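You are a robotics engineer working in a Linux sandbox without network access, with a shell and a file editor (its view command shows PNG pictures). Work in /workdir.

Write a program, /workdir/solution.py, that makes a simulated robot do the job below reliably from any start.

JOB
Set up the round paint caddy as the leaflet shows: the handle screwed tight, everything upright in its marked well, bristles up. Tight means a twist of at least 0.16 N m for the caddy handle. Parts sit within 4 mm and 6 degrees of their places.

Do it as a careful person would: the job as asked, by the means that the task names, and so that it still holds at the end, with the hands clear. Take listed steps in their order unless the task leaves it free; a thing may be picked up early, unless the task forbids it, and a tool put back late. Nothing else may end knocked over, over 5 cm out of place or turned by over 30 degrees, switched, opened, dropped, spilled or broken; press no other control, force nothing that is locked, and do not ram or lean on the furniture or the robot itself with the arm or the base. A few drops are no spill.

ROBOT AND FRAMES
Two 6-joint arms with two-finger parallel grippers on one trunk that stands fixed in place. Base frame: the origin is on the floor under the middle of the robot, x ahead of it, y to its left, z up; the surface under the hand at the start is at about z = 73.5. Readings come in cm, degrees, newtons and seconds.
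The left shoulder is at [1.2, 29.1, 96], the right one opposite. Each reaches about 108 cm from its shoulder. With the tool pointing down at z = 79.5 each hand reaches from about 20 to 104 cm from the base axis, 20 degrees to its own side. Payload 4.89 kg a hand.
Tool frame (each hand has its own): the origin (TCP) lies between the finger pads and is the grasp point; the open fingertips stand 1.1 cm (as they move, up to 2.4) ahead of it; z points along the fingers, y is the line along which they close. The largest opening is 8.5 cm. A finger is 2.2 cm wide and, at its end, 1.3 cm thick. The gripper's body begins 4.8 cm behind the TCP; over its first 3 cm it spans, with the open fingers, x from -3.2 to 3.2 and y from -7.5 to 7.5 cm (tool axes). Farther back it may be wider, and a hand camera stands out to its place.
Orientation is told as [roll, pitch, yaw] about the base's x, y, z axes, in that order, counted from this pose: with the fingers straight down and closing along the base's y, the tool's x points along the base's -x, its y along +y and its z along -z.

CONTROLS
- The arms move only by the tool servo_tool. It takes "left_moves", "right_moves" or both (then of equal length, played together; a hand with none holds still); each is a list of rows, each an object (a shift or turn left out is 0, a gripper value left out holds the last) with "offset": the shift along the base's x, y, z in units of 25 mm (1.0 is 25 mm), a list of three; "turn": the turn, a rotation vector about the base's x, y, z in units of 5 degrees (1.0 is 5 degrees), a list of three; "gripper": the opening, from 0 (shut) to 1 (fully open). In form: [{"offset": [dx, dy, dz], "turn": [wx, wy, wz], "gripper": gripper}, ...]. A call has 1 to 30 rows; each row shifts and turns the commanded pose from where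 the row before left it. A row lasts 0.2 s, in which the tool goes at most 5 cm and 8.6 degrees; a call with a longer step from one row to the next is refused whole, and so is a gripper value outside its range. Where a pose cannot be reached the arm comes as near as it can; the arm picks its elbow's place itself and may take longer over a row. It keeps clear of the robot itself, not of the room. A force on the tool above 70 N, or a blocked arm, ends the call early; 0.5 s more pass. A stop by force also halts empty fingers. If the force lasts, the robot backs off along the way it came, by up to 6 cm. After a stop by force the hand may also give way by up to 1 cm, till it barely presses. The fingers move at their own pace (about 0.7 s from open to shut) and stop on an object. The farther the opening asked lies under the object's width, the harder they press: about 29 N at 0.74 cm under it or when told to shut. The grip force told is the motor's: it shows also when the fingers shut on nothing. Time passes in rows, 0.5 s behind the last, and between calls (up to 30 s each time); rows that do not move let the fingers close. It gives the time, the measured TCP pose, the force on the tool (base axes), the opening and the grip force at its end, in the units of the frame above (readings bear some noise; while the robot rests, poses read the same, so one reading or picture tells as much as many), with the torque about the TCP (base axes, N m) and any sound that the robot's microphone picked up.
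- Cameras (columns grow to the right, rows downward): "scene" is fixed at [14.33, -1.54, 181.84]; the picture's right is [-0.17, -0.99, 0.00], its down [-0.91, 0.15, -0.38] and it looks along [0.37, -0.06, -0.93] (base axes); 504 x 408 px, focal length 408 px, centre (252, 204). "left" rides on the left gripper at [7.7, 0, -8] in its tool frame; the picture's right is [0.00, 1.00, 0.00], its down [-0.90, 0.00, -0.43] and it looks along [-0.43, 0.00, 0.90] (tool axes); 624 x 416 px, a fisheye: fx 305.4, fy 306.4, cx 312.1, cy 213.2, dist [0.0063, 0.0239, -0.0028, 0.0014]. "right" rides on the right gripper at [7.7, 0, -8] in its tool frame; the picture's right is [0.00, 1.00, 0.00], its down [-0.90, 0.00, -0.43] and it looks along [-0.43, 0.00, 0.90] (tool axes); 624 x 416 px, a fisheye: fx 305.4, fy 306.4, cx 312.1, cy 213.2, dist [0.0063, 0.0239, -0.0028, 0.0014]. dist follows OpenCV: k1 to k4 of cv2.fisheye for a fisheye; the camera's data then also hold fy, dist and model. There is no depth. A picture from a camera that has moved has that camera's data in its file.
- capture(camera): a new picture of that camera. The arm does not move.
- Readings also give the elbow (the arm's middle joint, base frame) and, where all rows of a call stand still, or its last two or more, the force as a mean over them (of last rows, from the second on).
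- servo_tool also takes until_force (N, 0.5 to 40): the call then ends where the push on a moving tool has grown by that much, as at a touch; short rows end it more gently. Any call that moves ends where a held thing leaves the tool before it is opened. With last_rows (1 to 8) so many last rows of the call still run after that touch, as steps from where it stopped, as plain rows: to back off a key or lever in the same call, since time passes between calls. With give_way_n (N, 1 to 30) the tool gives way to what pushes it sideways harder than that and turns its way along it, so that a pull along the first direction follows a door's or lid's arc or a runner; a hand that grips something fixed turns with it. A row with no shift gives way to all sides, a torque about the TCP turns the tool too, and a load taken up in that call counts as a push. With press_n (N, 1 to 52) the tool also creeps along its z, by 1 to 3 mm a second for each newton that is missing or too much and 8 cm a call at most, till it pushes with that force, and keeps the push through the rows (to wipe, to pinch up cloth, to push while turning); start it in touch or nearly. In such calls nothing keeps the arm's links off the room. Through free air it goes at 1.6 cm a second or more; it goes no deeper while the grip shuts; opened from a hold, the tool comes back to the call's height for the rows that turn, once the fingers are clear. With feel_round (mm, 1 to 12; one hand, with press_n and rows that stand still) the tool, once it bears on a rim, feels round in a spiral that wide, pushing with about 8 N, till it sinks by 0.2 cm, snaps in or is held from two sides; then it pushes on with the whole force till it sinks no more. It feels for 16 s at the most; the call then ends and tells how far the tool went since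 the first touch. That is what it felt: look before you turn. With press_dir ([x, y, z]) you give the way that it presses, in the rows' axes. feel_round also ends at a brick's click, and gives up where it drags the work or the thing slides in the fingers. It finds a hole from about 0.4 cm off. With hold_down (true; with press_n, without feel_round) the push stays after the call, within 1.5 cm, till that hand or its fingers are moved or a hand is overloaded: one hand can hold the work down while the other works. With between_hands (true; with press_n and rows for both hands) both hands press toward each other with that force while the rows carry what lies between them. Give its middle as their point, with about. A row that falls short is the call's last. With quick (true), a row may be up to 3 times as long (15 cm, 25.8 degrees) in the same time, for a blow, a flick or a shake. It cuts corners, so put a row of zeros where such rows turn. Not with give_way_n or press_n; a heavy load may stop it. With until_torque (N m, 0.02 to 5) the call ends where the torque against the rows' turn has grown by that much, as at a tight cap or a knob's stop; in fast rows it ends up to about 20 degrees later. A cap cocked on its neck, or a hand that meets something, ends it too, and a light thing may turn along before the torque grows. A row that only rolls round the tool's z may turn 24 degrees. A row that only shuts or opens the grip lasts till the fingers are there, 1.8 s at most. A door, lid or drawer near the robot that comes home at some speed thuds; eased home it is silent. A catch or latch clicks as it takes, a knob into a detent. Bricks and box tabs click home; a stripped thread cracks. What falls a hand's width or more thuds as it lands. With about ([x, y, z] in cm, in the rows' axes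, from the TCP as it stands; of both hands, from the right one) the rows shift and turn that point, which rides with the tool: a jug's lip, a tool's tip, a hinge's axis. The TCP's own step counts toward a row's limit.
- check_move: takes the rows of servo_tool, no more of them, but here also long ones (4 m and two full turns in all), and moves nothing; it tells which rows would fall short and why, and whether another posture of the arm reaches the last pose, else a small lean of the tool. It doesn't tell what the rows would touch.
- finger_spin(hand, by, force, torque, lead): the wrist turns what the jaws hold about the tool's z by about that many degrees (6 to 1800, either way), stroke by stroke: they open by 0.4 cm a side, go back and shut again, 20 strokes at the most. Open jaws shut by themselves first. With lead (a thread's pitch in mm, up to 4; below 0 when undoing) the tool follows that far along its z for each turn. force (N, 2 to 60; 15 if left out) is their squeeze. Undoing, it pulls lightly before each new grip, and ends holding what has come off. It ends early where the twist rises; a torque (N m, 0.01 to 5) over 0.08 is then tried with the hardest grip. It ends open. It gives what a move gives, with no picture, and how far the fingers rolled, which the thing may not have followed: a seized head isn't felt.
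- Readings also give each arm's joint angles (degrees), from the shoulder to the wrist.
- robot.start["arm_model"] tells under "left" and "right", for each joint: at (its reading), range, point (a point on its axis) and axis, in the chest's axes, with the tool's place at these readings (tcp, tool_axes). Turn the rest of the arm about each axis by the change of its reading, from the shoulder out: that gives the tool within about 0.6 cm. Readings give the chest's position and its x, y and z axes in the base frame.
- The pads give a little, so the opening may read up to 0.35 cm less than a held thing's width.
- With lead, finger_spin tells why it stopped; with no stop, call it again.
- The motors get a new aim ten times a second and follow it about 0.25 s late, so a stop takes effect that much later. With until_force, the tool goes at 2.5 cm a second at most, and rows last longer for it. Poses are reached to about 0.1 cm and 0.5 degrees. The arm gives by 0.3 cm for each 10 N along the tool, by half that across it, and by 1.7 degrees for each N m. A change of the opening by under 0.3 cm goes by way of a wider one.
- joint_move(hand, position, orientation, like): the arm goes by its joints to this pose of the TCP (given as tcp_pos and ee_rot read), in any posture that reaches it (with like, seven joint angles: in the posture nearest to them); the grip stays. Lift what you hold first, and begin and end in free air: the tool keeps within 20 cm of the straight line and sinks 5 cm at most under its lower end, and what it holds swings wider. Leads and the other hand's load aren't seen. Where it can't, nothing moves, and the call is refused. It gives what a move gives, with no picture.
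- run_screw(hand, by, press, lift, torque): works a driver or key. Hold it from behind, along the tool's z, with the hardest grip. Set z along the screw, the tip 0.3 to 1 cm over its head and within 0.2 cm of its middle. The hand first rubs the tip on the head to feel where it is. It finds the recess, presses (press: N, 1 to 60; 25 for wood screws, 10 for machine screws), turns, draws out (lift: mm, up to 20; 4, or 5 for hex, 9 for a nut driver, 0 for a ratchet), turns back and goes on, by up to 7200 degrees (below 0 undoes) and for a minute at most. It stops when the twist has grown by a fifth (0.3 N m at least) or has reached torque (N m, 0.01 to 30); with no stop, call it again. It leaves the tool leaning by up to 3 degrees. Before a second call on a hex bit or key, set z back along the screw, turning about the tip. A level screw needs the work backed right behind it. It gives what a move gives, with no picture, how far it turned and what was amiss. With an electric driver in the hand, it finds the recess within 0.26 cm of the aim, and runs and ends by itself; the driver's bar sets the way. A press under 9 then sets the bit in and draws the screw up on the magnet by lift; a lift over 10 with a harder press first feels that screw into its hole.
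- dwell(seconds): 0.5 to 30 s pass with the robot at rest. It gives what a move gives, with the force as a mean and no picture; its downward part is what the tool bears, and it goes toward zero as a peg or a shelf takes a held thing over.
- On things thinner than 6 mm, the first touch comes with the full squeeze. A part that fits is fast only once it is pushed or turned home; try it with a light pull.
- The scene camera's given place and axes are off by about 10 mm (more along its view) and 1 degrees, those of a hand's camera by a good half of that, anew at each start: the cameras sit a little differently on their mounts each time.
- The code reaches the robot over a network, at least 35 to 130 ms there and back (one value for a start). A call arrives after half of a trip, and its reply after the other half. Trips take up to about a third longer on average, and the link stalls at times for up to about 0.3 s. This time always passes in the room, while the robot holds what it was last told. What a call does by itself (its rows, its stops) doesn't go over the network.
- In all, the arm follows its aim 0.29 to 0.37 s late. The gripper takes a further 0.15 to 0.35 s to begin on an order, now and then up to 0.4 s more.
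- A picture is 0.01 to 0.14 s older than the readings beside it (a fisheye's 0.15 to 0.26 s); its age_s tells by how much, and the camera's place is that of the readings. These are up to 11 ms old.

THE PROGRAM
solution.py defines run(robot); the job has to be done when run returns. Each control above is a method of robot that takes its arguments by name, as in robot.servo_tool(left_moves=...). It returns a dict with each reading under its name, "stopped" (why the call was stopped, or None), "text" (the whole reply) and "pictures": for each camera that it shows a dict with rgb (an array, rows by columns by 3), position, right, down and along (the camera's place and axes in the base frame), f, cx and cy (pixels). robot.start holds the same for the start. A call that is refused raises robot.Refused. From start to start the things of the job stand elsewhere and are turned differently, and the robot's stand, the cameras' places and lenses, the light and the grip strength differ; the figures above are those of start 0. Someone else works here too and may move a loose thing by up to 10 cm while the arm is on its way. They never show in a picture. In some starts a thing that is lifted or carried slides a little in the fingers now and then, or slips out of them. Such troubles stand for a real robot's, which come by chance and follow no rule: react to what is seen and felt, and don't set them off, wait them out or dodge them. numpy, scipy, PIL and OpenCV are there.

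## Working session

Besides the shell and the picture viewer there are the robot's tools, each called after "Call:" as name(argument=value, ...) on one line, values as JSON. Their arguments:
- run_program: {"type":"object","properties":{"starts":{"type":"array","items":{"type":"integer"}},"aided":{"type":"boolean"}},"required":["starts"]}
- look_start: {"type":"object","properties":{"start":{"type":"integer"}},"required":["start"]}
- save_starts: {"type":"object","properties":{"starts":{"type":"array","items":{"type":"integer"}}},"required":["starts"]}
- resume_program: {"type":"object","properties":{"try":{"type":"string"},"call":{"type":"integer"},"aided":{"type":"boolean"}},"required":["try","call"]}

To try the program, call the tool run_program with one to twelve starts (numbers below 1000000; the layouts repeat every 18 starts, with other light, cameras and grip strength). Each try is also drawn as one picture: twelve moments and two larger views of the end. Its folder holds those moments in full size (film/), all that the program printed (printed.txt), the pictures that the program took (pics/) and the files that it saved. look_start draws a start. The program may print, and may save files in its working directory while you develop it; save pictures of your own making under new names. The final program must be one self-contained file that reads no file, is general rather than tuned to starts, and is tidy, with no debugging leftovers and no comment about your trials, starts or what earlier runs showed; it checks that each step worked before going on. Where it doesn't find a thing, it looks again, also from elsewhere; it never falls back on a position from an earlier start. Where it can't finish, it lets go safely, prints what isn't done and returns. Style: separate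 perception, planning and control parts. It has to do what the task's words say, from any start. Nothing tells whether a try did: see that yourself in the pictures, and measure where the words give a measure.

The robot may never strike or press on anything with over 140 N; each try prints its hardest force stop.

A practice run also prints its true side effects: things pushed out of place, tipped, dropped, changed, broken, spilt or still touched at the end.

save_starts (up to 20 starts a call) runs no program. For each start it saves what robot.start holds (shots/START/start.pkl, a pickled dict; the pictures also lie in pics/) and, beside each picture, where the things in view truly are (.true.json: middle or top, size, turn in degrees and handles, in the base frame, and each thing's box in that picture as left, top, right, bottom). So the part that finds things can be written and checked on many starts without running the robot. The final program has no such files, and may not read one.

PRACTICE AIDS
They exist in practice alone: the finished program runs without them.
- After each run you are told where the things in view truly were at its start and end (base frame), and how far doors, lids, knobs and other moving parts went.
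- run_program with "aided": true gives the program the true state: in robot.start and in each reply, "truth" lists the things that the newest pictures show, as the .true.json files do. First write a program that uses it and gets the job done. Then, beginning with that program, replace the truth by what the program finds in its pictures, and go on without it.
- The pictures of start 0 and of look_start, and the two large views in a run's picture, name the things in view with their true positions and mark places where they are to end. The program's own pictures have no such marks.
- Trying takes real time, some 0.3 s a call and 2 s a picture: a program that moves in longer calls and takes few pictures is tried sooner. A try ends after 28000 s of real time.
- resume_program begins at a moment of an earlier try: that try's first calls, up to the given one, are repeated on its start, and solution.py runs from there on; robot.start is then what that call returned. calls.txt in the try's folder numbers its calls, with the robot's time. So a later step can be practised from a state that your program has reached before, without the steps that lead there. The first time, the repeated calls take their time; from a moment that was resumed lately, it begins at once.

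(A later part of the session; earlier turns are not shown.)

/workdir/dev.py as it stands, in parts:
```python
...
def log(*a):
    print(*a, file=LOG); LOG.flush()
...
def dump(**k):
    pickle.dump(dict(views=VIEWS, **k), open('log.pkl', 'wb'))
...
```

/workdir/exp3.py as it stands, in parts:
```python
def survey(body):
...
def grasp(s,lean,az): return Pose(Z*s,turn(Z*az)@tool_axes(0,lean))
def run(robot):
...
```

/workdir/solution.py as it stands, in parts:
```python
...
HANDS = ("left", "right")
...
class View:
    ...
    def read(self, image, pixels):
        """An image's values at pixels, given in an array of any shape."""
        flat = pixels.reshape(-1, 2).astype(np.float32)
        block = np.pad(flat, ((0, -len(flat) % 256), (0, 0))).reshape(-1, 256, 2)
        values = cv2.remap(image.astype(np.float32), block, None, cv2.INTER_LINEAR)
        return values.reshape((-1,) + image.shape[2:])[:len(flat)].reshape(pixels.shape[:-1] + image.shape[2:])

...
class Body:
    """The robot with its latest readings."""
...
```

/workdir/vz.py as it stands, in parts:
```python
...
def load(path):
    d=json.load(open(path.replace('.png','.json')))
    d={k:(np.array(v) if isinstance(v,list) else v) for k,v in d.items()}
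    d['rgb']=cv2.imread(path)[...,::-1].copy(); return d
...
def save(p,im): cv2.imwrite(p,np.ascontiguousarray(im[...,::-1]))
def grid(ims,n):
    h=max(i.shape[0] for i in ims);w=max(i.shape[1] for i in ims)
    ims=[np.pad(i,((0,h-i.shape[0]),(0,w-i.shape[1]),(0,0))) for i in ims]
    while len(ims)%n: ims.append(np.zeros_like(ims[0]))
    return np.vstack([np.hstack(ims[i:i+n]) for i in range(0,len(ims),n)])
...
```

```bash
cd /workdir && cat src/p3a_robot.py dev.py exp3.py vz.py
```

```text
# ======================================================================================
# Control: moves and readings
# ======================================================================================

ROW_SHIFT, ROW_TURN, MOST_ROWS = 2.5, 5.0, 30


class Arm:
    """One arm. It keeps count of the commanded pose, from which the robot counts each row."""

    def __init__(self, body, hand):
        self.body, self.hand = body, hand
        self.mount = np.zeros(6)
        self.aim = self.tool

    def reading(self, name):
        return np.array(self.body.state[f"{self.hand}_{name}"], float)

    @property
    def tool(self):
        angles = Rotation.from_euler("xyz", self.reading("ee_rot"), degrees=True)
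        return Pose(self.reading("tcp_pos"), angles.as_matrix() @ FINGERS_DOWN)

    @property
    def opening(self):
        return float(self.reading("opening"))

    def play(self, rows, **options):
        """Plays rows. Gives the reason if the robot stopped early."""
        for first in range(0, len(rows), MOST_ROWS):
            stopped = self.body.call("servo_tool", **{f"{self.hand}_moves": rows[first:first + MOST_ROWS]}, **options)
            if stopped:
                self.aim = self.tool
                return stopped
        return None

    def rows_to(self, goal, stride):
        """Rows for a straight way that begins and ends gently; `stride` is the longest row."""
        way = [self.aim] + sweep(self.hand, self.aim, goal)
        turned = sum(np.linalg.norm(turn_vector(b.axes @ a.axes.T)) for a, b in zip(way, way[1:]))
        count = max(np.linalg.norm(goal.place - self.aim.place) / stride, turned / min(8.0, 3.0 * stride))
        speeds = np.ones(1) if count < 0.5 else np.r_[0.4, np.ones(int(np.ceil(count - 0.8))), 0.4]
        rows = []
        for pose in sweep(self.hand, self.aim, goal, np.cumsum(speeds) / speeds.sum()):
            rows.append({"offset": ((pose.place - self.aim.place) / ROW_SHIFT).tolist(),
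                         "turn": (turn_vector(pose.axes @ self.aim.axes.T) / ROW_TURN).tolist()})
            self.aim = pose
        return rows

    def move(self, *goals, stride=4.0, opening=None, **options):
        """Goes through the goals. Gives the reason if the robot stopped early."""
        rows = [row for goal in goals for row in self.rows_to(goal, stride)]
        if opening is not None:
            rows[0]["gripper"] = opening / FULL_OPENING
        stopped = self.play(rows, **options)
        if not stopped and np.linalg.norm(self.tool.place - self.aim.place) > 1.0:
            self.aim, stopped = self.tool, "the arm fell short"
        return stopped

    def grip(self, opening):
        self.play([{"gripper": float(np.clip(opening / FULL_OPENING, 0.0, 1.0))}])

    def force(self):
        self.body.call("dwell", seconds=0.5)
        return self.reading("mean force")

    def look(self):
        self.body.call("dwell", seconds=0.5)
        picture = self.body.robot.capture(camera=self.hand)["pictures"][self.hand]
        return View(picture, self.hand, self.tool, self.opening, self.mount)


class Body:
    """The robot with its latest readings."""

    def __init__(self, robot):
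        self.robot, self.state = robot, robot.start
        self.arms = {hand: Arm(self, hand) for hand in HANDS}

    def call(self, control, **arguments):
        try:
            self.state = getattr(self.robot, control)(**arguments)
        except self.robot.Refused as refusal:
            raise Trouble(f"{control} was refused: {refusal}") from refusal
        return self.state["stopped"]


import pickle, sys
np.set_printoptions(precision=2, suppress=True, linewidth=160)
LOG = open('log.txt', 'w')
def log(*a):
    print(*a, file=LOG); LOG.flush()
VIEWS = []
def keep(view, tag):
    VIEWS.append(dict(tag=tag, hand=view.hand, tool=(view.tool.place, view.tool.axes), opening=view.opening, mount=view.mount.copy(), gain=view.gain.copy(),
        picture=dict(rgb=view.rgb, position=view.nominal.place, right=view.nominal.x, down=view.nominal.y, along=view.nominal.z, f=view.focal[0], fy=view.focal[1], cx=view.centre[0], cy=view.centre[1], dist=view.distortion)))
    return view
def dump(**k):
    pickle.dump(dict(views=VIEWS, **k), open('log.pkl', 'wb'))
def truth(body, name):
    return next(t for t in body.state['truth'] if all(w in t['name'] for w in name.split()))
def rd(arm):
    return f"{arm.tool.place} {arm.reading('ee_rot')} F{arm.reading('wrist_force')} T{arm.reading('ft_torque')} o{arm.opening} g{arm.reading('grasp_force')} t{arm.body.state['clock']}"
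def survey(body):
    L,R=body.arms['left'],body.arms['right']
    for a in (L,R):
        a.move(a.aim.at_height(107),Pose((50,SIDE[a.hand]*45,107),FINGERS_DOWN))
    views=[]
    for a in (L,R):
        s=SIDE[a.hand]
        if a is L:
            a.move(camera_pose((52,s*8,114),0,68)); v=keep(a.look(),'first'); views.append(v)
            caddy,m=spot_caddy([v],(48,-25),(95,25)); log('spot',caddy.place,bearing(caddy.x),m)
        c=caddy.place
        for off,yaw,dip,tag in (((-11,0,20),0,60,'calib'),((-8,-s*10,24),s*60,58,'calib'),((-8,s*10,24),-s*60,58,'calib'),((-4,s*27,36),0,84,'survey'),((-24,s*20,32),0,58,'survey'),((-22,s*42,34),0,62,'survey')):
            g=camera_pose(c+off,yaw,dip); p=posture(a.hand,g)
            while not posture(a.hand,g).usable: g=g.shifted(2*unit((BASE_AXIS*(1,s,1)-g.place)*(1,1,0))*(1 if p.stretch>50 else -1))
            log(a.move(g),p.stretch); views.append(keep(a.look(),tag))
        a.move(Pose((50,s*45,107),FINGERS_DOWN))
        caddy,q=fit_caddy(views,caddy,calibrate=HANDS[:1+(a is R)],reaches=(20,14,8,5,3,2)); log(caddy.place,bearing(caddy.x),q,L.mount,R.mount)
    return caddy
def grasp(s,lean,az): return Pose(Z*s,turn(Z*az)@tool_axes(0,lean))
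def run(robot):
    body=Body(robot); L,R=body.arms['left'],body.arms['right']
    T0=robot.start['truth']
    caddy=survey(body)
    dump(truth=T0,caddy=(caddy.place,caddy.axes),mounts={h:body.arms[h].mount for h in HANDS})
    if abs(caddy.place[0]-70)+abs(caddy.place[1]-10)>1: return
    for part,roll in zip(BRUSHES,(0,0,28)):
        t=next(t for t in T0 if part.name.split()[0] in t['name'])
        a=heading(t['yaw']-90); P=Pose(np.array(t['centre'])-8.4*a,axes_from(a,np.cross(a,-Z)))
        log(P.axes)
        g1=grasp(6.0,90,0); src=P@Pose((0,0,0),turn(Z*roll))
        if (src@g1).z[0]<-0.01: src=P@Pose((0,0,0),turn(-Z*roll))
        g1=g1@Pose(-Z*(1.7 if roll==0 else 1.9))
        g=src@g1; log(g.place,g.axes)
        pre=g@Pose(-Z*9)
        R.move(pre.at_height(100),opening=2.8 if roll==0 else 1.6); R.move(pre); keep(R.look(),'bhover')
        log(R.move(g,stride=0.5,until_force=6),rd(R)); R.grip(0); log('held',rd(R)); keep(R.look(),'bheld')
        R.move(g.shifted(Z*1.5),g.shifted((-9,0,6)),g.shifted((-14,0,18)),stride=1.5); keep(R.look(),'bheld'); log(truth(body,part.name.split()[0]))
        a=unit(Y+Z); H=Pose(np.array([62,-18,90]),axes_from(a,np.cross(a,unit(Y-Z))))
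        log(R.move(H@g1,stride=2.5),rd(R)); keep(R.look(),'bheld');log(truth(body,part.name.split()[0]))
        H=R.tool@g1.inverse()
        g2=min((grasp(12.9,0,az) for az in(90,-90)),key=lambda g:(H@g).x[0])
        pre=H@g2@Pose(-Z*9)
        L.move(pre.at_height(107),opening=3); L.move(pre); keep(L.look(),'recv'); log(L.move(H@g2,stride=.5,until_force=5),rd(L)); L.grip(0); log(rd(L),rd(R))
        R.grip(4); R.move(R.aim@Pose(-Z*8),stride=1.5); keep(R.look(),'side'); keep(L.look(),'own'); log(truth(body,part.name.split()[0]),(L.tool@g2.inverse()@(Z*8.4)))
        R.move(R.aim.at_height(107),Pose((50,-45,107),FINGERS_DOWN))
        seat=caddy@seat_of(part); seats=[seat,seat@Pose((0,0,0),turn(Z*180))]
        seat=min(seats,key=lambda s:(s@g2).x[1]); up=(seat@g2).shifted(Z*3.9)
        L.move(L.aim.at_height(106),up.at_height(106),up,stride=2.5); keep(L.look(),'over')
        mouth=seat.place+Z*3.2
        for o in ((0,0),(.12,0),(-.12,0),(0,.12),(0,-.12),(.12,.12),(-.12,.12),(.12,-.12),(-.12,-.12),(0,.25),(0,-.25)):
            u=up.shifted(seat.axes@(*o,0)); L.move(u)
            s=L.move(u.shifted(-5.2*Z),stride=0.25,until_force=3); e=(L.tool@g2.inverse()).place-mouth; log(o,e@seat.axes,bool(s),L.reading('wrist_force'))
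            if e[2]<-2: break
            L.move(u)
        L.grip(2.2); L.move(L.aim.shifted(Z*8),stride=1.5); keep(L.look(),'after'); log(truth(body,part.name.split()[0]),mouth)
        L.move(L.aim.at_height(107),Pose((50,45,107),FINGERS_DOWN))
    dump(truth=T0,caddy=(caddy.place,caddy.axes),mounts={h:body.arms[h].mount for h in HANDS})
import pickle,numpy as np,cv2,json,sys
def load(path):
    d=json.load(open(path.replace('.png','.json')))
    d={k:(np.array(v) if isinstance(v,list) else v) for k,v in d.items()}
    d['rgb']=cv2.imread(path)[...,::-1].copy(); return d
def project(c,P):
    P=np.asarray(P,float); D=P-c['position']
    x=D@c['right'];y=D@c['down'];z=D@c['along']
    if c.get('model')=='fisheye':
        r=np.hypot(x,y)+1e-9; t=np.arctan2(r,z); k=c['dist']; t2=t*t
        td=t*(1+t2*(k[0]+t2*(k[1]+t2*(k[2]+t2*k[3]))))
        return np.stack([c['cx']+c['f']*td*x/r,c['cy']+c['fy']*td*y/r],-1)
    return np.stack([c['cx']+c['f']*x/z,c['cy']+c['f']*y/z],-1)
def rect(c,o,u,v,w,h,res):
    a,b=np.meshgrid(np.arange(-w/2,w/2,res),np.arange(-h/2,h/2,res))
    P=np.array(o)+a[...,None]*np.array(u)+b[...,None]*np.array(v)
    m=project(c,P).astype(np.float32)
    return cv2.remap(c['rgb'],m[...,0],m[...,1],cv2.INTER_CUBIC)
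def save(p,im): cv2.imwrite(p,np.ascontiguousarray(im[...,::-1]))
def grid(ims,n):
    h=max(i.shape[0] for i in ims);w=max(i.shape[1] for i in ims)
    ims=[np.pad(i,((0,h-i.shape[0]),(0,w-i.shape[1]),(0,0))) for i in ims]
    while len(ims)%n: ims.append(np.zeros_like(ims[0]))
    return np.vstack([np.hstack(ims[i:i+n]) for i in range(0,len(ims),n)])
if __name__=='__main__':
    out=sys.argv[1];n=int(sys.argv[2]);s=float(sys.argv[3])
    ims=[]
    for f in sys.argv[4:]:
        im=cv2.imread(f)[...,::-1]
        if 'left' in f or 'right' in f: im=im[::-1,::-1]
        im=cv2.resize(np.ascontiguousarray(im),None,fx=s,fy=s,interpolation=cv2.INTER_CUBIC if s>1 else cv2.INTER_AREA)
        cv2.putText(im,f.split('/')[-1][:-4],(4,16),0,0.5,(255,255,0),1)
        ims.append(im)
    save(out,grid(ims,n))
```

```bash
cd /workdir && cat exp1.py exp2.py; ls runs/009_start1 runs/009_start1/pics | head -60; python3 -c "
import json
d=json.load(open('shots/0/pics/000_scene.true.json')) if False else None
"; ls shots/0 shots/0/pics; cat shots/0/pics/*scene.true.json | head -c 6000
```

```text
def run(robot):
    body=Body(robot); L,R=body.arms['left'],body.arms['right']
    t=truth(body,'paint caddy'); T0=robot.start['truth']
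    for a in (L,R):
        a.move(a.aim.at_height(107),Pose((52,SIDE[a.hand]*42,107),FINGERS_DOWN))
    views=[]
    for a in (L,R):
        s=SIDE[a.hand]
        a.move(camera_pose((52,s*8,114),0,68)); v=keep(a.look(),'first'); views.append(v)
        if a is L:
            caddy,m=spot_caddy([v],(48,-25),(95,25)); log('spot',caddy.place,bearing(caddy.x),m,t)
            caddy,q=fit_caddy([v],caddy,reaches=(8,4)); log(caddy.place,bearing(caddy.x),q)
        c=caddy.place
        for off,yaw,dip in (((-9,0,19),0,64.5),((-3,11,24),-75,64.5),((-3,-11,24),75,64.5)):
            g=camera_pose(c+off,yaw,dip); p=posture(a.hand,g)
            a.move(g); views.append(keep(a.look(),'calib')); log(a.hand,p.roll,p.stretch,p.bend,a.reading('joint angles'),p.chain[2],a.reading('elbow'))
        a.move(Pose((52,s*42,107),FINGERS_DOWN))
        caddy,q=fit_caddy(views,caddy,calibrate=HANDS[:1+(a is R)],reaches=(14,10,5,3,2)); log(caddy.place,bearing(caddy.x),q,L.mount,R.mount)
    dump(truth=T0,caddy=(caddy.place,caddy.axes))
    # handle
    h=next(t for t in T0 if t['name']=='caddy handle'); foot=np.array(h['centre'][:2]+[TABLE_Z])
    g=Pose(foot+Z*11.2,tool_axes(0))
    R.move(g.shifted(8*Z),opening=6); keep(R.look(),'hover'); R.move(g,stride=1.5); R.grip(0); log('held',rd(R))
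    held=R.tool.inverse()@Pose(foot); log(held.place)
    R.move(g.shifted(10*Z),stride=2); log('weight',R.force())
    up=Pose(caddy.place+Z*2.0)@held.inverse()
    R.move(up.shifted(5*Z),up,stride=2); keep(R.look(),'over'); log('foot',(R.tool@held).place-caddy.place)
    s=R.move(up.shifted(-2.5*Z),stride=0.2,until_force=4); log(s,(R.tool@held).place-caddy.place,rd(R))
    log(R.force())
    for i in range(6):
        body.call('finger_spin',hand='right',by=360,force=20,torque=0.22,lead=1.0)
        log(body.state['text'].split('left_tcp')[0],body.state['text'].split('chest axes')[-1],rd(R),body.state['stopped']); log(truth(body,'handle'),truth(body,'paint caddy'))
        if i==0: log(body.state['text'])
        if body.state['stopped']: break
    R.aim=R.tool
    R.move(R.aim.shifted(8*Z),opening=8.5); keep(R.look(),'after'); log(truth(body,'handle'),truth(body,'paint caddy'))
    dump(truth=T0,caddy=(caddy.place,caddy.axes))
def run(robot):
    body=Body(robot); L,R=body.arms['left'],body.arms['right']
    T0=robot.start['truth']
    L.mount[:]=[-0.013,-0.134,1.16,-0.46,-0.425,-0.138]; R.mount[:]=[0.287,-0.702,-0.1,-0.29,-0.495,0.809]
    caddy=caddy_pose(69.925,10.159,-92.44)
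    R.move(Pose((52,-42,107),FINGERS_DOWN))
    a=L
    for part,nm,gz in ((VESSELS[6],'gold metallic',10.2),(VESSELS[0],'beaker',5.9),(VESSELS[1],'flake',7.2)):
        h=next(t for t in T0 if nm in t['name']); foot=np.array(h['centre'][:2]+[TABLE_Z])
        g=Pose(foot+Z*gz,tool_axes(0))
        a.move(a.aim.at_height(97),g.at_height(97),g.shifted(7*Z),opening=6.5); keep(a.look(),'hover'); a.move(g,stride=1.5); a.grip(0); log('held',nm,rd(a))
        held=a.tool.inverse()@Pose(foot); log(held.place)
        a.move(g.at_height(97),stride=2); log('weight',a.force())
        mouth=(caddy@seat_of(part)).at_height(CADDY_TOP).place
        up=Pose(mouth+Z*0.7)@held.inverse()
        a.move(up.at_height(97),up,stride=2); keep(a.look(),'over')
        offs=[(0,0),(.1,0),(.17,0),(.25,0),(.4,0),(-.12,0),(-.2,0),(0,.12),(0,.2),(0,-.2),(0,-.4)] if 'gold' in nm else [(0,0),(.15,0),(-.15,0),(0,.25)]
        for o in offs:
            u=up.shifted((*o,0)); a.move(u); e0=(a.tool@held).place-mouth
            s=a.move(u.shifted(-(5.5 if o==(0,0) else 2.2)*Z),stride=0.25,until_force=5); log(o,e0,(a.tool@held).place-mouth,bool(s),a.reading('wrist_force'),a.reading('ft_torque'))
            if s and o!=(0,0):
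                a.play([{}]*5,press_n=6); a.aim=a.tool; log('    press',(a.tool@held).place-mouth,a.reading('mean force'),a.reading('ft_torque'),a.reading('ee_rot'))
            a.move(u,stride=1)
        u=up.shifted((.25,.2,0)); a.move(u); a.move(u.shifted(-2*Z),stride=.25,until_force=5)
        a.play([{}]*5,press_n=8,feel_round=5); a.aim=a.tool; log('feel',(a.tool@held).place-mouth,rd(a),body.state['text'].split('chest axes')[-1][55:],body.state['stopped'])
        s=a.move(a.aim.shifted(-4.5*Z),stride=0.4,until_force=8); log('down',(a.tool@held).place-mouth,rd(a))
        a.grip(2*part.sections[-1][0]+1); a.move(a.aim.shifted(8*Z)); keep(a.look(),'after'); log(truth(body,nm),mouth,truth(body,'paint caddy'))
    dump(truth=T0)
runs/009_start1:
calls.txt
film
film.png
log.pkl
log.txt
pics
printed.txt
solution.py

runs/009_start1/pics:
000_left.json
000_left.png
000_right.json
000_right.png
000_scene.json
000_scene.png
006_left.json
006_left.png
010_left.json
010_left.png
013_left.json
013_left.png
017_left.json
017_left.png
021_left.json
021_left.png
024_left.json
024_left.png
028_left.json
028_left.png
033_right.json
033_right.png
036_right.json
036_right.png
040_right.json
040_right.png
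044_right.json
044_right.png
047_right.json
047_right.png
051_right.json
051_right.png
057_right.json
057_right.png
062_right.json
062_right.png
066_right.json
066_right.png
070_right.json
070_right.png
075_left.json
075_left.png
083_right.json
083_right.png
085_left.json
085_left.png
091_left.json
091_left.png
098_left.json
shots/0:
pics
start.pkl

shots/0/pics:
000_left.json
000_left.png
000_left.true.json
000_right.json
000_right.png
000_right.true.json
000_scene.json
000_scene.png
000_scene.true.json
{"time_s": 0.0, "things": [{"name": "round paint caddy", "centre": [58.5, -6.0, 76.3], "size": [26.4, 26.4, 5.7], "yaw": -90.0, "tilt": 0, "foot_top_z": [73.5, 79.2], "box": [183, 162, 278, 253]}, {"name": "sealed base coat jar", "centre": [43.1, -26.6, 77.2], "size": [5.6, 5.6, 7.4], "yaw": 142.0, "tilt": 0, "foot_top_z": [73.5, 80.9], "box": [302, 232, 327, 259]}, {"name": "sealed silver glitter bottle", "centre": [52.8, 27.6, 79.3], "size": [3.5, 3.5, 11.6], "yaw": -42.0, "tilt": 0, "foot_top_z": [73.5, 85.1], "box": [96, 229, 120, 252]}, {"name": "sealed gold glitter bottle", "centre": [50.8, -46.4, 79.3], "size": [3.5, 3.5, 11.6], "yaw": 131.0, "tilt": 0, "foot_top_z": [73.5, 85.1], "box": [368, 195, 390, 219]}, {"name": "sealed silver metallic bottle", "centre": [50.5, -24.3, 78.6], "size": [3.5, 3.5, 10.2], "yaw": -87.0, "tilt": 0, "foot_top_z": [73.5, 83.7], "box": [293, 208, 309, 232]}, {"name": "sealed gold metallic bottle", "centre": [53.1, 11.4, 78.6], "size": [3.5, 3.5, 10.2], "yaw": 113.0, "tilt": 0, "foot_top_z": [73.5, 83.7], "box": [160, 219, 178, 242]}, {"name": "sealed pearl metallic bottle", "centre": [51.5, 18.2, 78.6], "size": [3.5, 3.5, 10.2], "yaw": 6.0, "tilt": 0, "foot_top_z": [73.5, 83.7], "box": [134, 228, 154, 251]}, {"name": "sealed flake pot",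 "centre": [49.0, 40.1, 76.8], "size": [4.4, 4.4, 6.6], "yaw": -11.0, "tilt": 0, "foot_top_z": [73.5, 80.1], "box": [49, 252, 75, 274]}, {"name": "blue mixing beaker", "centre": [44.5, 18.8, 76.3], "size": [5.0, 5.0, 5.6], "yaw": -174.0, "tilt": 0, "foot_top_z": [73.5, 79.1], "box": [133, 256, 156, 279]}, {"name": "fine detail brush", "centre": [72.1, -29.3, 75.1], "size": [0.8, 0.8, 16.8], "yaw": 10.0, "tilt": 90, "foot_top_z": [74.7, 75.5], "box": [275, 147, 326, 164]}, {"name": "narrow chip brush", "centre": [67.7, -30.1, 75.1], "size": [2.6, 0.9, 16.8], "yaw": 10.0, "tilt": 90, "foot_top_z": [74.6, 75.6], "box": [279, 156, 334, 179]}, {"name": "wide chip brush", "centre": [61.0, -31.3, 75.1], "size": [5.1, 0.9, 16.8], "yaw": 10.0, "tilt": 90, "foot_top_z": [74.6, 75.6], "box": [288, 172, 345, 199]}, {"name": "caddy handle", "centre": [61.5, -44.3, 79.1], "size": [3.6, 3.6, 11.2], "yaw": -122.0, "tilt": 0, "foot_top_z": [73.5, 84.7], "box": [351, 159, 373, 187]}, {"name": "little moon picture", "centre": [69.5, -56.5, 79.8], "size": [15.0, 1.5, 11.0], "yaw": -90.0, "tilt": 0, "foot_top_z": [74.3, 85.3], "box": [365, 132, 419, 157]}, {"name": "brass knob", "centre": [55.0, -54.5, 74.4], "size": [2.6, 2.6, 1.8], "yaw": 90.0, "tilt": 0, "foot_top_z": [73.5, 75.3], "box": [392, 191, 402, 201]}, {"name": "brass knob", "centre": [48.0, -54.5, 74.4], "size": [2.6, 2.6, 1.8], "yaw": 90.0, "tilt": 0, "foot_top_z": [73.5, 75.3], "box": [399, 213, 409, 223]}]}
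```

View /workdir/start0/pics/000_scene.png

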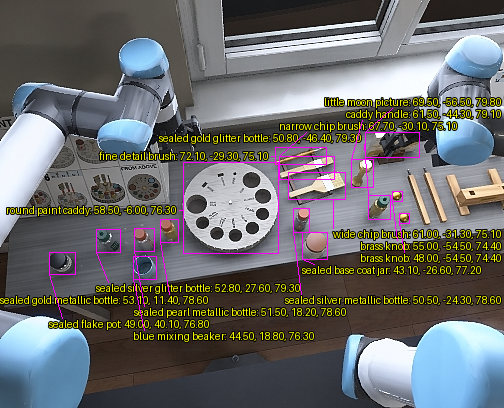

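```bash
cd /workdir && cat > lay.py <<'E'
import json,glob,numpy as np
def things(s):
    out={}
    for f in glob.glob(f'shots/{s}/pics/*.true.json'):
        for t in json.load(open(f))['things']: out.setdefault(t['name'],t)
    return out
short={'round paint caddy':'C','sealed base coat jar':'jar','sealed silver glitter bottle':'sgl','sealed gold glitter bottle':'ggl','sealed silver metallic bottle':'sil','sealed gold metallic bottle':'gol','sealed pearl metallic bottle':'prl','sealed flake pot':'pot','blue mixing beaker':'bkr','fine detail brush':'fin','narrow chip brush':'nar','wide chip brush':'wid','caddy handle':'hdl','little moon picture':'moon'}
if __name__=='__main__':
  for s in range(18):
    T=things(s)
    print(s,' '.join(f"{v}({T[k]['centre'][0]:.0f},{T[k]['centre'][1]:.0f}"+(f",{T[k]['yaw']:.0f}" if v in('C','wid') else '')+')' for k,v in short.items() if k in T))
E
python3 lay.py; python3 - <<'E'
import pickle,vz,numpy as np,cv2
d=pickle.load(open('/workdir/runs/009_start1/log.pkl','rb'))
ims=[np.ascontiguousarray(v['picture']['rgb'][::-1,::-1]) for v in d['views'] if v['tag'] in('first','survey')]
vz.save('/workdir/v/a.png',vz.grid(ims,3)); print(len(ims))
E
```

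```text
0 C(58,-6,-90) jar(43,-27) sgl(53,28) ggl(51,-46) sil(50,-24) gol(53,11) prl(52,18) pot(49,40) bkr(44,19) fin(72,-29) nar(68,-30) wid(61,-31,10) hdl(62,-44) moon(70,-56)
1 C(70,10,-92) jar(58,-11) sgl(58,34) ggl(59,-22) sil(65,-32) gol(65,47) prl(58,41) pot(69,32) bkr(65,58) fin(86,-15) nar(81,-14) wid(74,-14,-2) hdl(65,-15) moon(80,-42)
2 C(72,-0,-87) jar(61,-19) sgl(67,45) ggl(72,-37) sil(71,-24) gol(66,21) prl(63,27) pot(74,19) bkr(67,35) fin(91,-24) nar(87,-25) wid(80,-25,6) hdl(66,-41)
3 C(74,0,-94) jar(68,-41) sgl(75,43) ggl(72,-22) sil(60,-26) gol(67,38) prl(60,32) pot(62,22) bkr(72,26) fin(92,-24) nar(88,-25) wid(81,-27,13) hdl(61,-19)
4 C(82,-9,-90) jar(68,-33) sgl(76,9) ggl(65,-50) sil(67,-42) gol(77,28) prl(78,19) pot(69,29) bkr(69,16) fin(95,-41) nar(91,-40) wid(84,-38,-17) hdl(76,-30)
5 C(68,-1,-90) jar(58,-23) sgl(60,40) ggl(54,-40) sil(56,-33) gol(60,30) prl(53,24) pot(62,18) bkr(68,38) fin(84,-24) nar(79,-25) wid(73,-25,5) hdl(80,-37)
6 C(61,5,-92) jar(61,-23) sgl(55,31) ggl(58,-35) sil(82,-3) gol(65,25) prl(63,35) pot(59,24) bkr(59,44) fin(82,-23) nar(77,-22) wid(70,-22,-3) hdl(54,-13) moon(74,-46)
7 C(68,-11,-90) jar(66,-33) sgl(52,21) ggl(64,-46) sil(56,-49) gol(55,8) prl(67,19) pot(60,15) bkr(60,34) fin(87,-39) nar(82,-38) wid(76,-38,-3) hdl(59,-37)
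8 C(74,9,-90) jar(62,-11) sgl(69,42) ggl(70,-28) sil(61,-24) gol(58,29) prl(66,49) pot(71,27) bkr(65,35) fin(90,-20) nar(85,-20) wid(78,-20,1) hdl(71,-11)
9 C(83,-2,0) jar(65,-20) sgl(65,24) ggl(63,-42) sil(70,-31) gol(75,18) prl(71,43) pot(80,29) bkr(67,33) fin(98,-30) nar(93,-30) wid(86,-29,-6) hdl(76,-24)
10 C(66,4,6) jar(49,-31) sgl(54,49) ggl(56,-35) sil(61,-25) gol(49,26) prl(56,38) pot(49,41) bkr(62,32) fin(82,-20) nar(78,-20) wid(71,-21,4) hdl(57,-14) moon(74,-46)
11 C(63,4,-178) jar(55,-23) sgl(41,28) ggl(49,-30) sil(55,-14) gol(47,39) prl(44,3) pot(60,24) bkr(50,27) fin(75,-20) nar(71,-20) wid(64,-20,3) hdl(47,-14) moon(70,-46)
12 C(66,9,91) jar(52,-9) sgl(52,38) ggl(64,-28) sil(62,-10) gol(49,24) prl(56,50) pot(61,43) bkr(65,34) fin(82,-17) nar(77,-16) wid(71,-16,-3) hdl(52,-19)
13 C(76,-5,-93) jar(66,-25) sgl(58,10) ggl(79,-47) sil(69,-33) gol(75,32) prl(58,19) pot(64,21) bkr(72,16) fin(89,-33) nar(84,-33) wid(77,-34,2) hdl(62,-42)
14 C(73,-1,-92) jar(60,-19) sgl(64,31) ggl(62,-37) sil(66,-30) gol(64,46) prl(65,20) pot(75,18) bkr(72,32) fin(92,-25) nar(87,-25) wid(80,-25,0) hdl(70,-20)
15 C(78,-6,-90) jar(67,-26) sgl(68,14) ggl(68,-37) sil(82,-43) gol(79,12) prl(65,25) pot(72,35) bkr(77,22) fin(97,-32) nar(93,-32) wid(86,-30,-12) hdl(67,-44)
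16 C(62,4,-92) jar(80,-2) sgl(61,23) ggl(55,-24) sil(59,-37) gol(50,22) prl(60,29) pot(62,41) bkr(53,38) fin(75,-23) nar(70,-22) wid(64,-22,-7) hdl(55,-15) moon(74,-46)
17 C(74,-11,-90) jar(70,-35) sgl(71,31) ggl(61,-35) sil(60,-50) gol(68,7) prl(69,23) pot(73,16) bkr(64,16) fin(91,-38) nar(87,-37) wid(80,-35,-16) hdl(68,-49)
7
```

View /workdir/v/a.png

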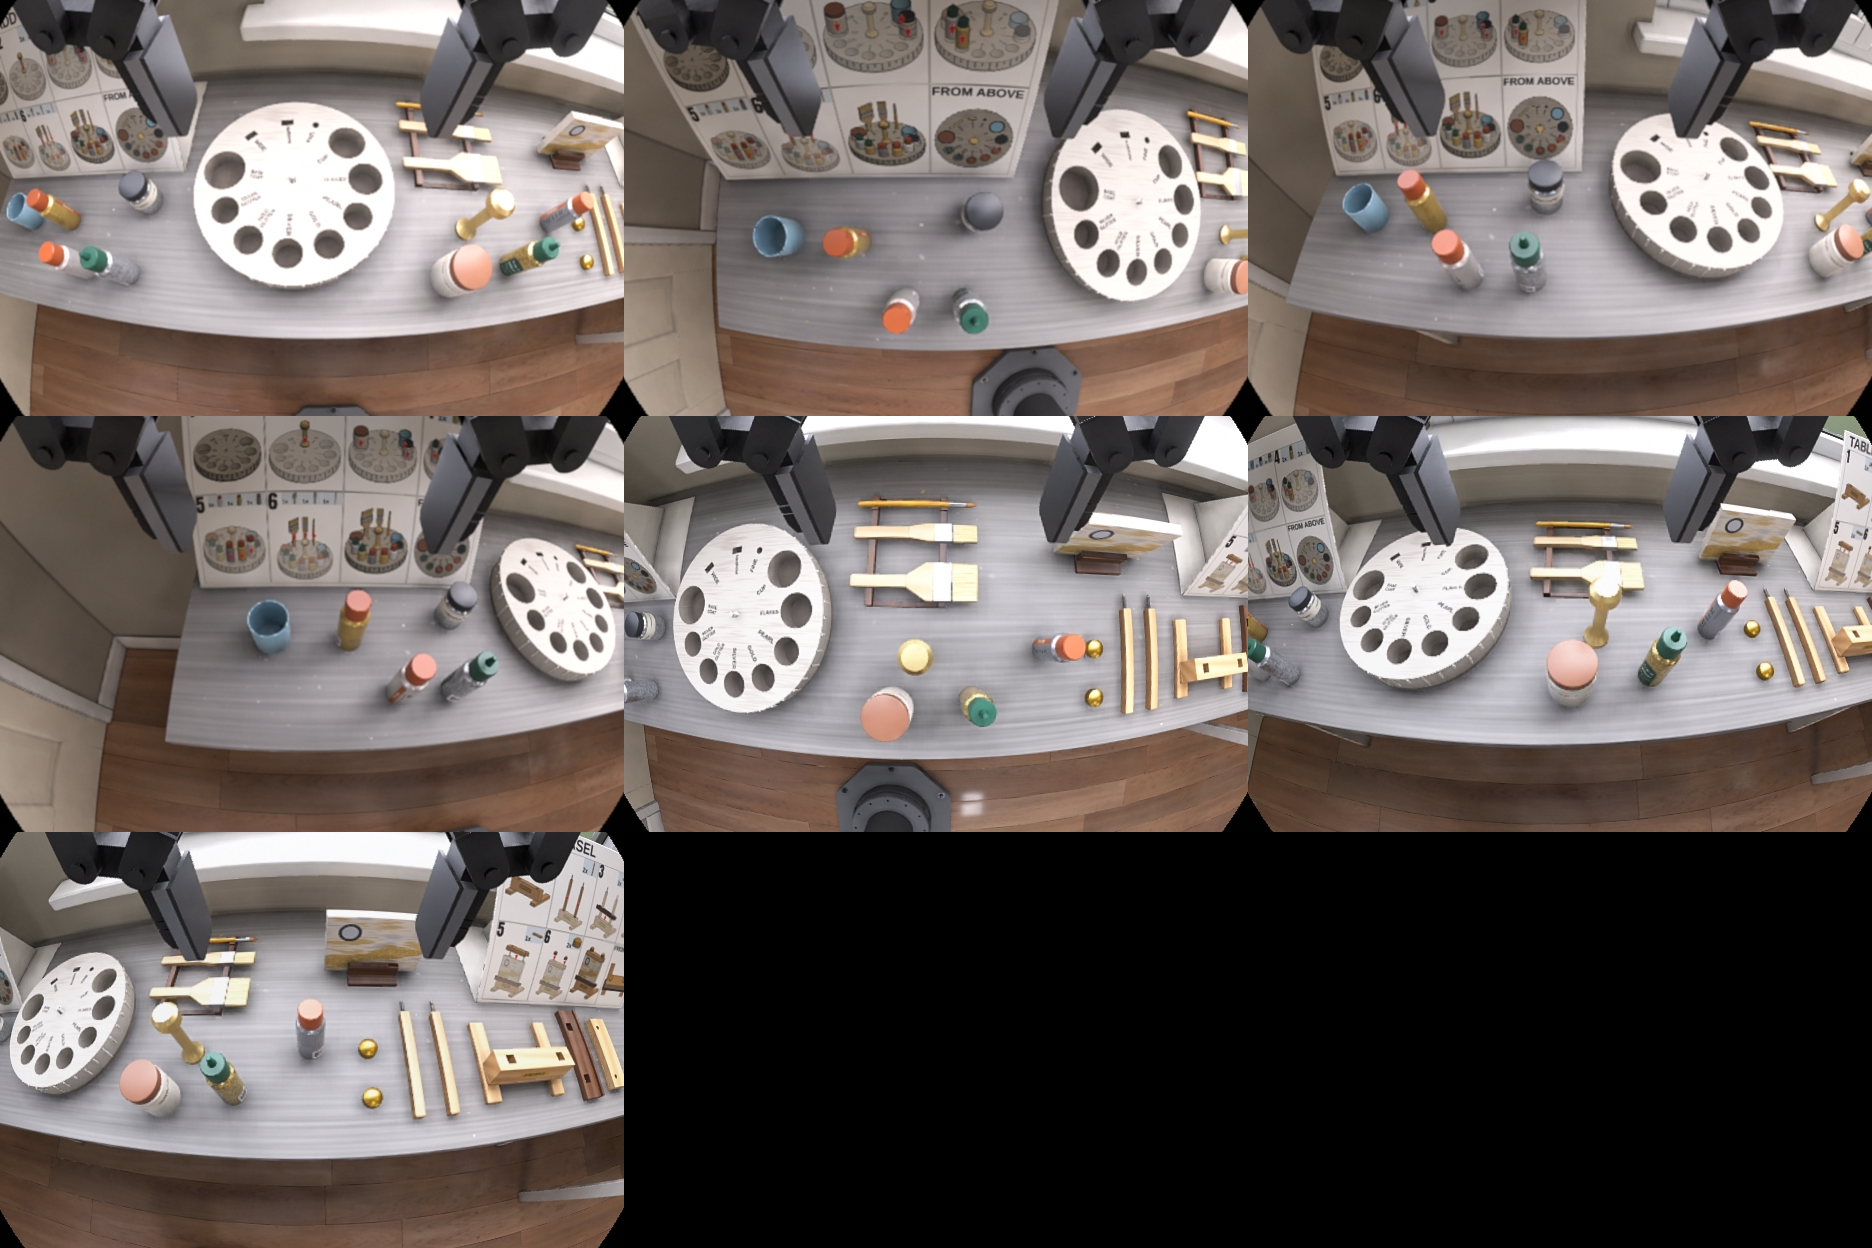

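```bash
cd /workdir && python3 - <<'E'
s=open('exp3.py').read()
s=s[:s.index('def grasp(')]+'''def run(robot):
    body=Body(robot)
    caddy=survey(body)
    dump(caddy=(caddy.place,caddy.axes),mounts={h:body.arms[h].mount for h in HANDS})
'''
open('exp4.py','w').write(s)
E
cat src/p0* src/p1* src/p2* src/p3* dev.py exp4.py > solution.py
```

```text
(no output)
```

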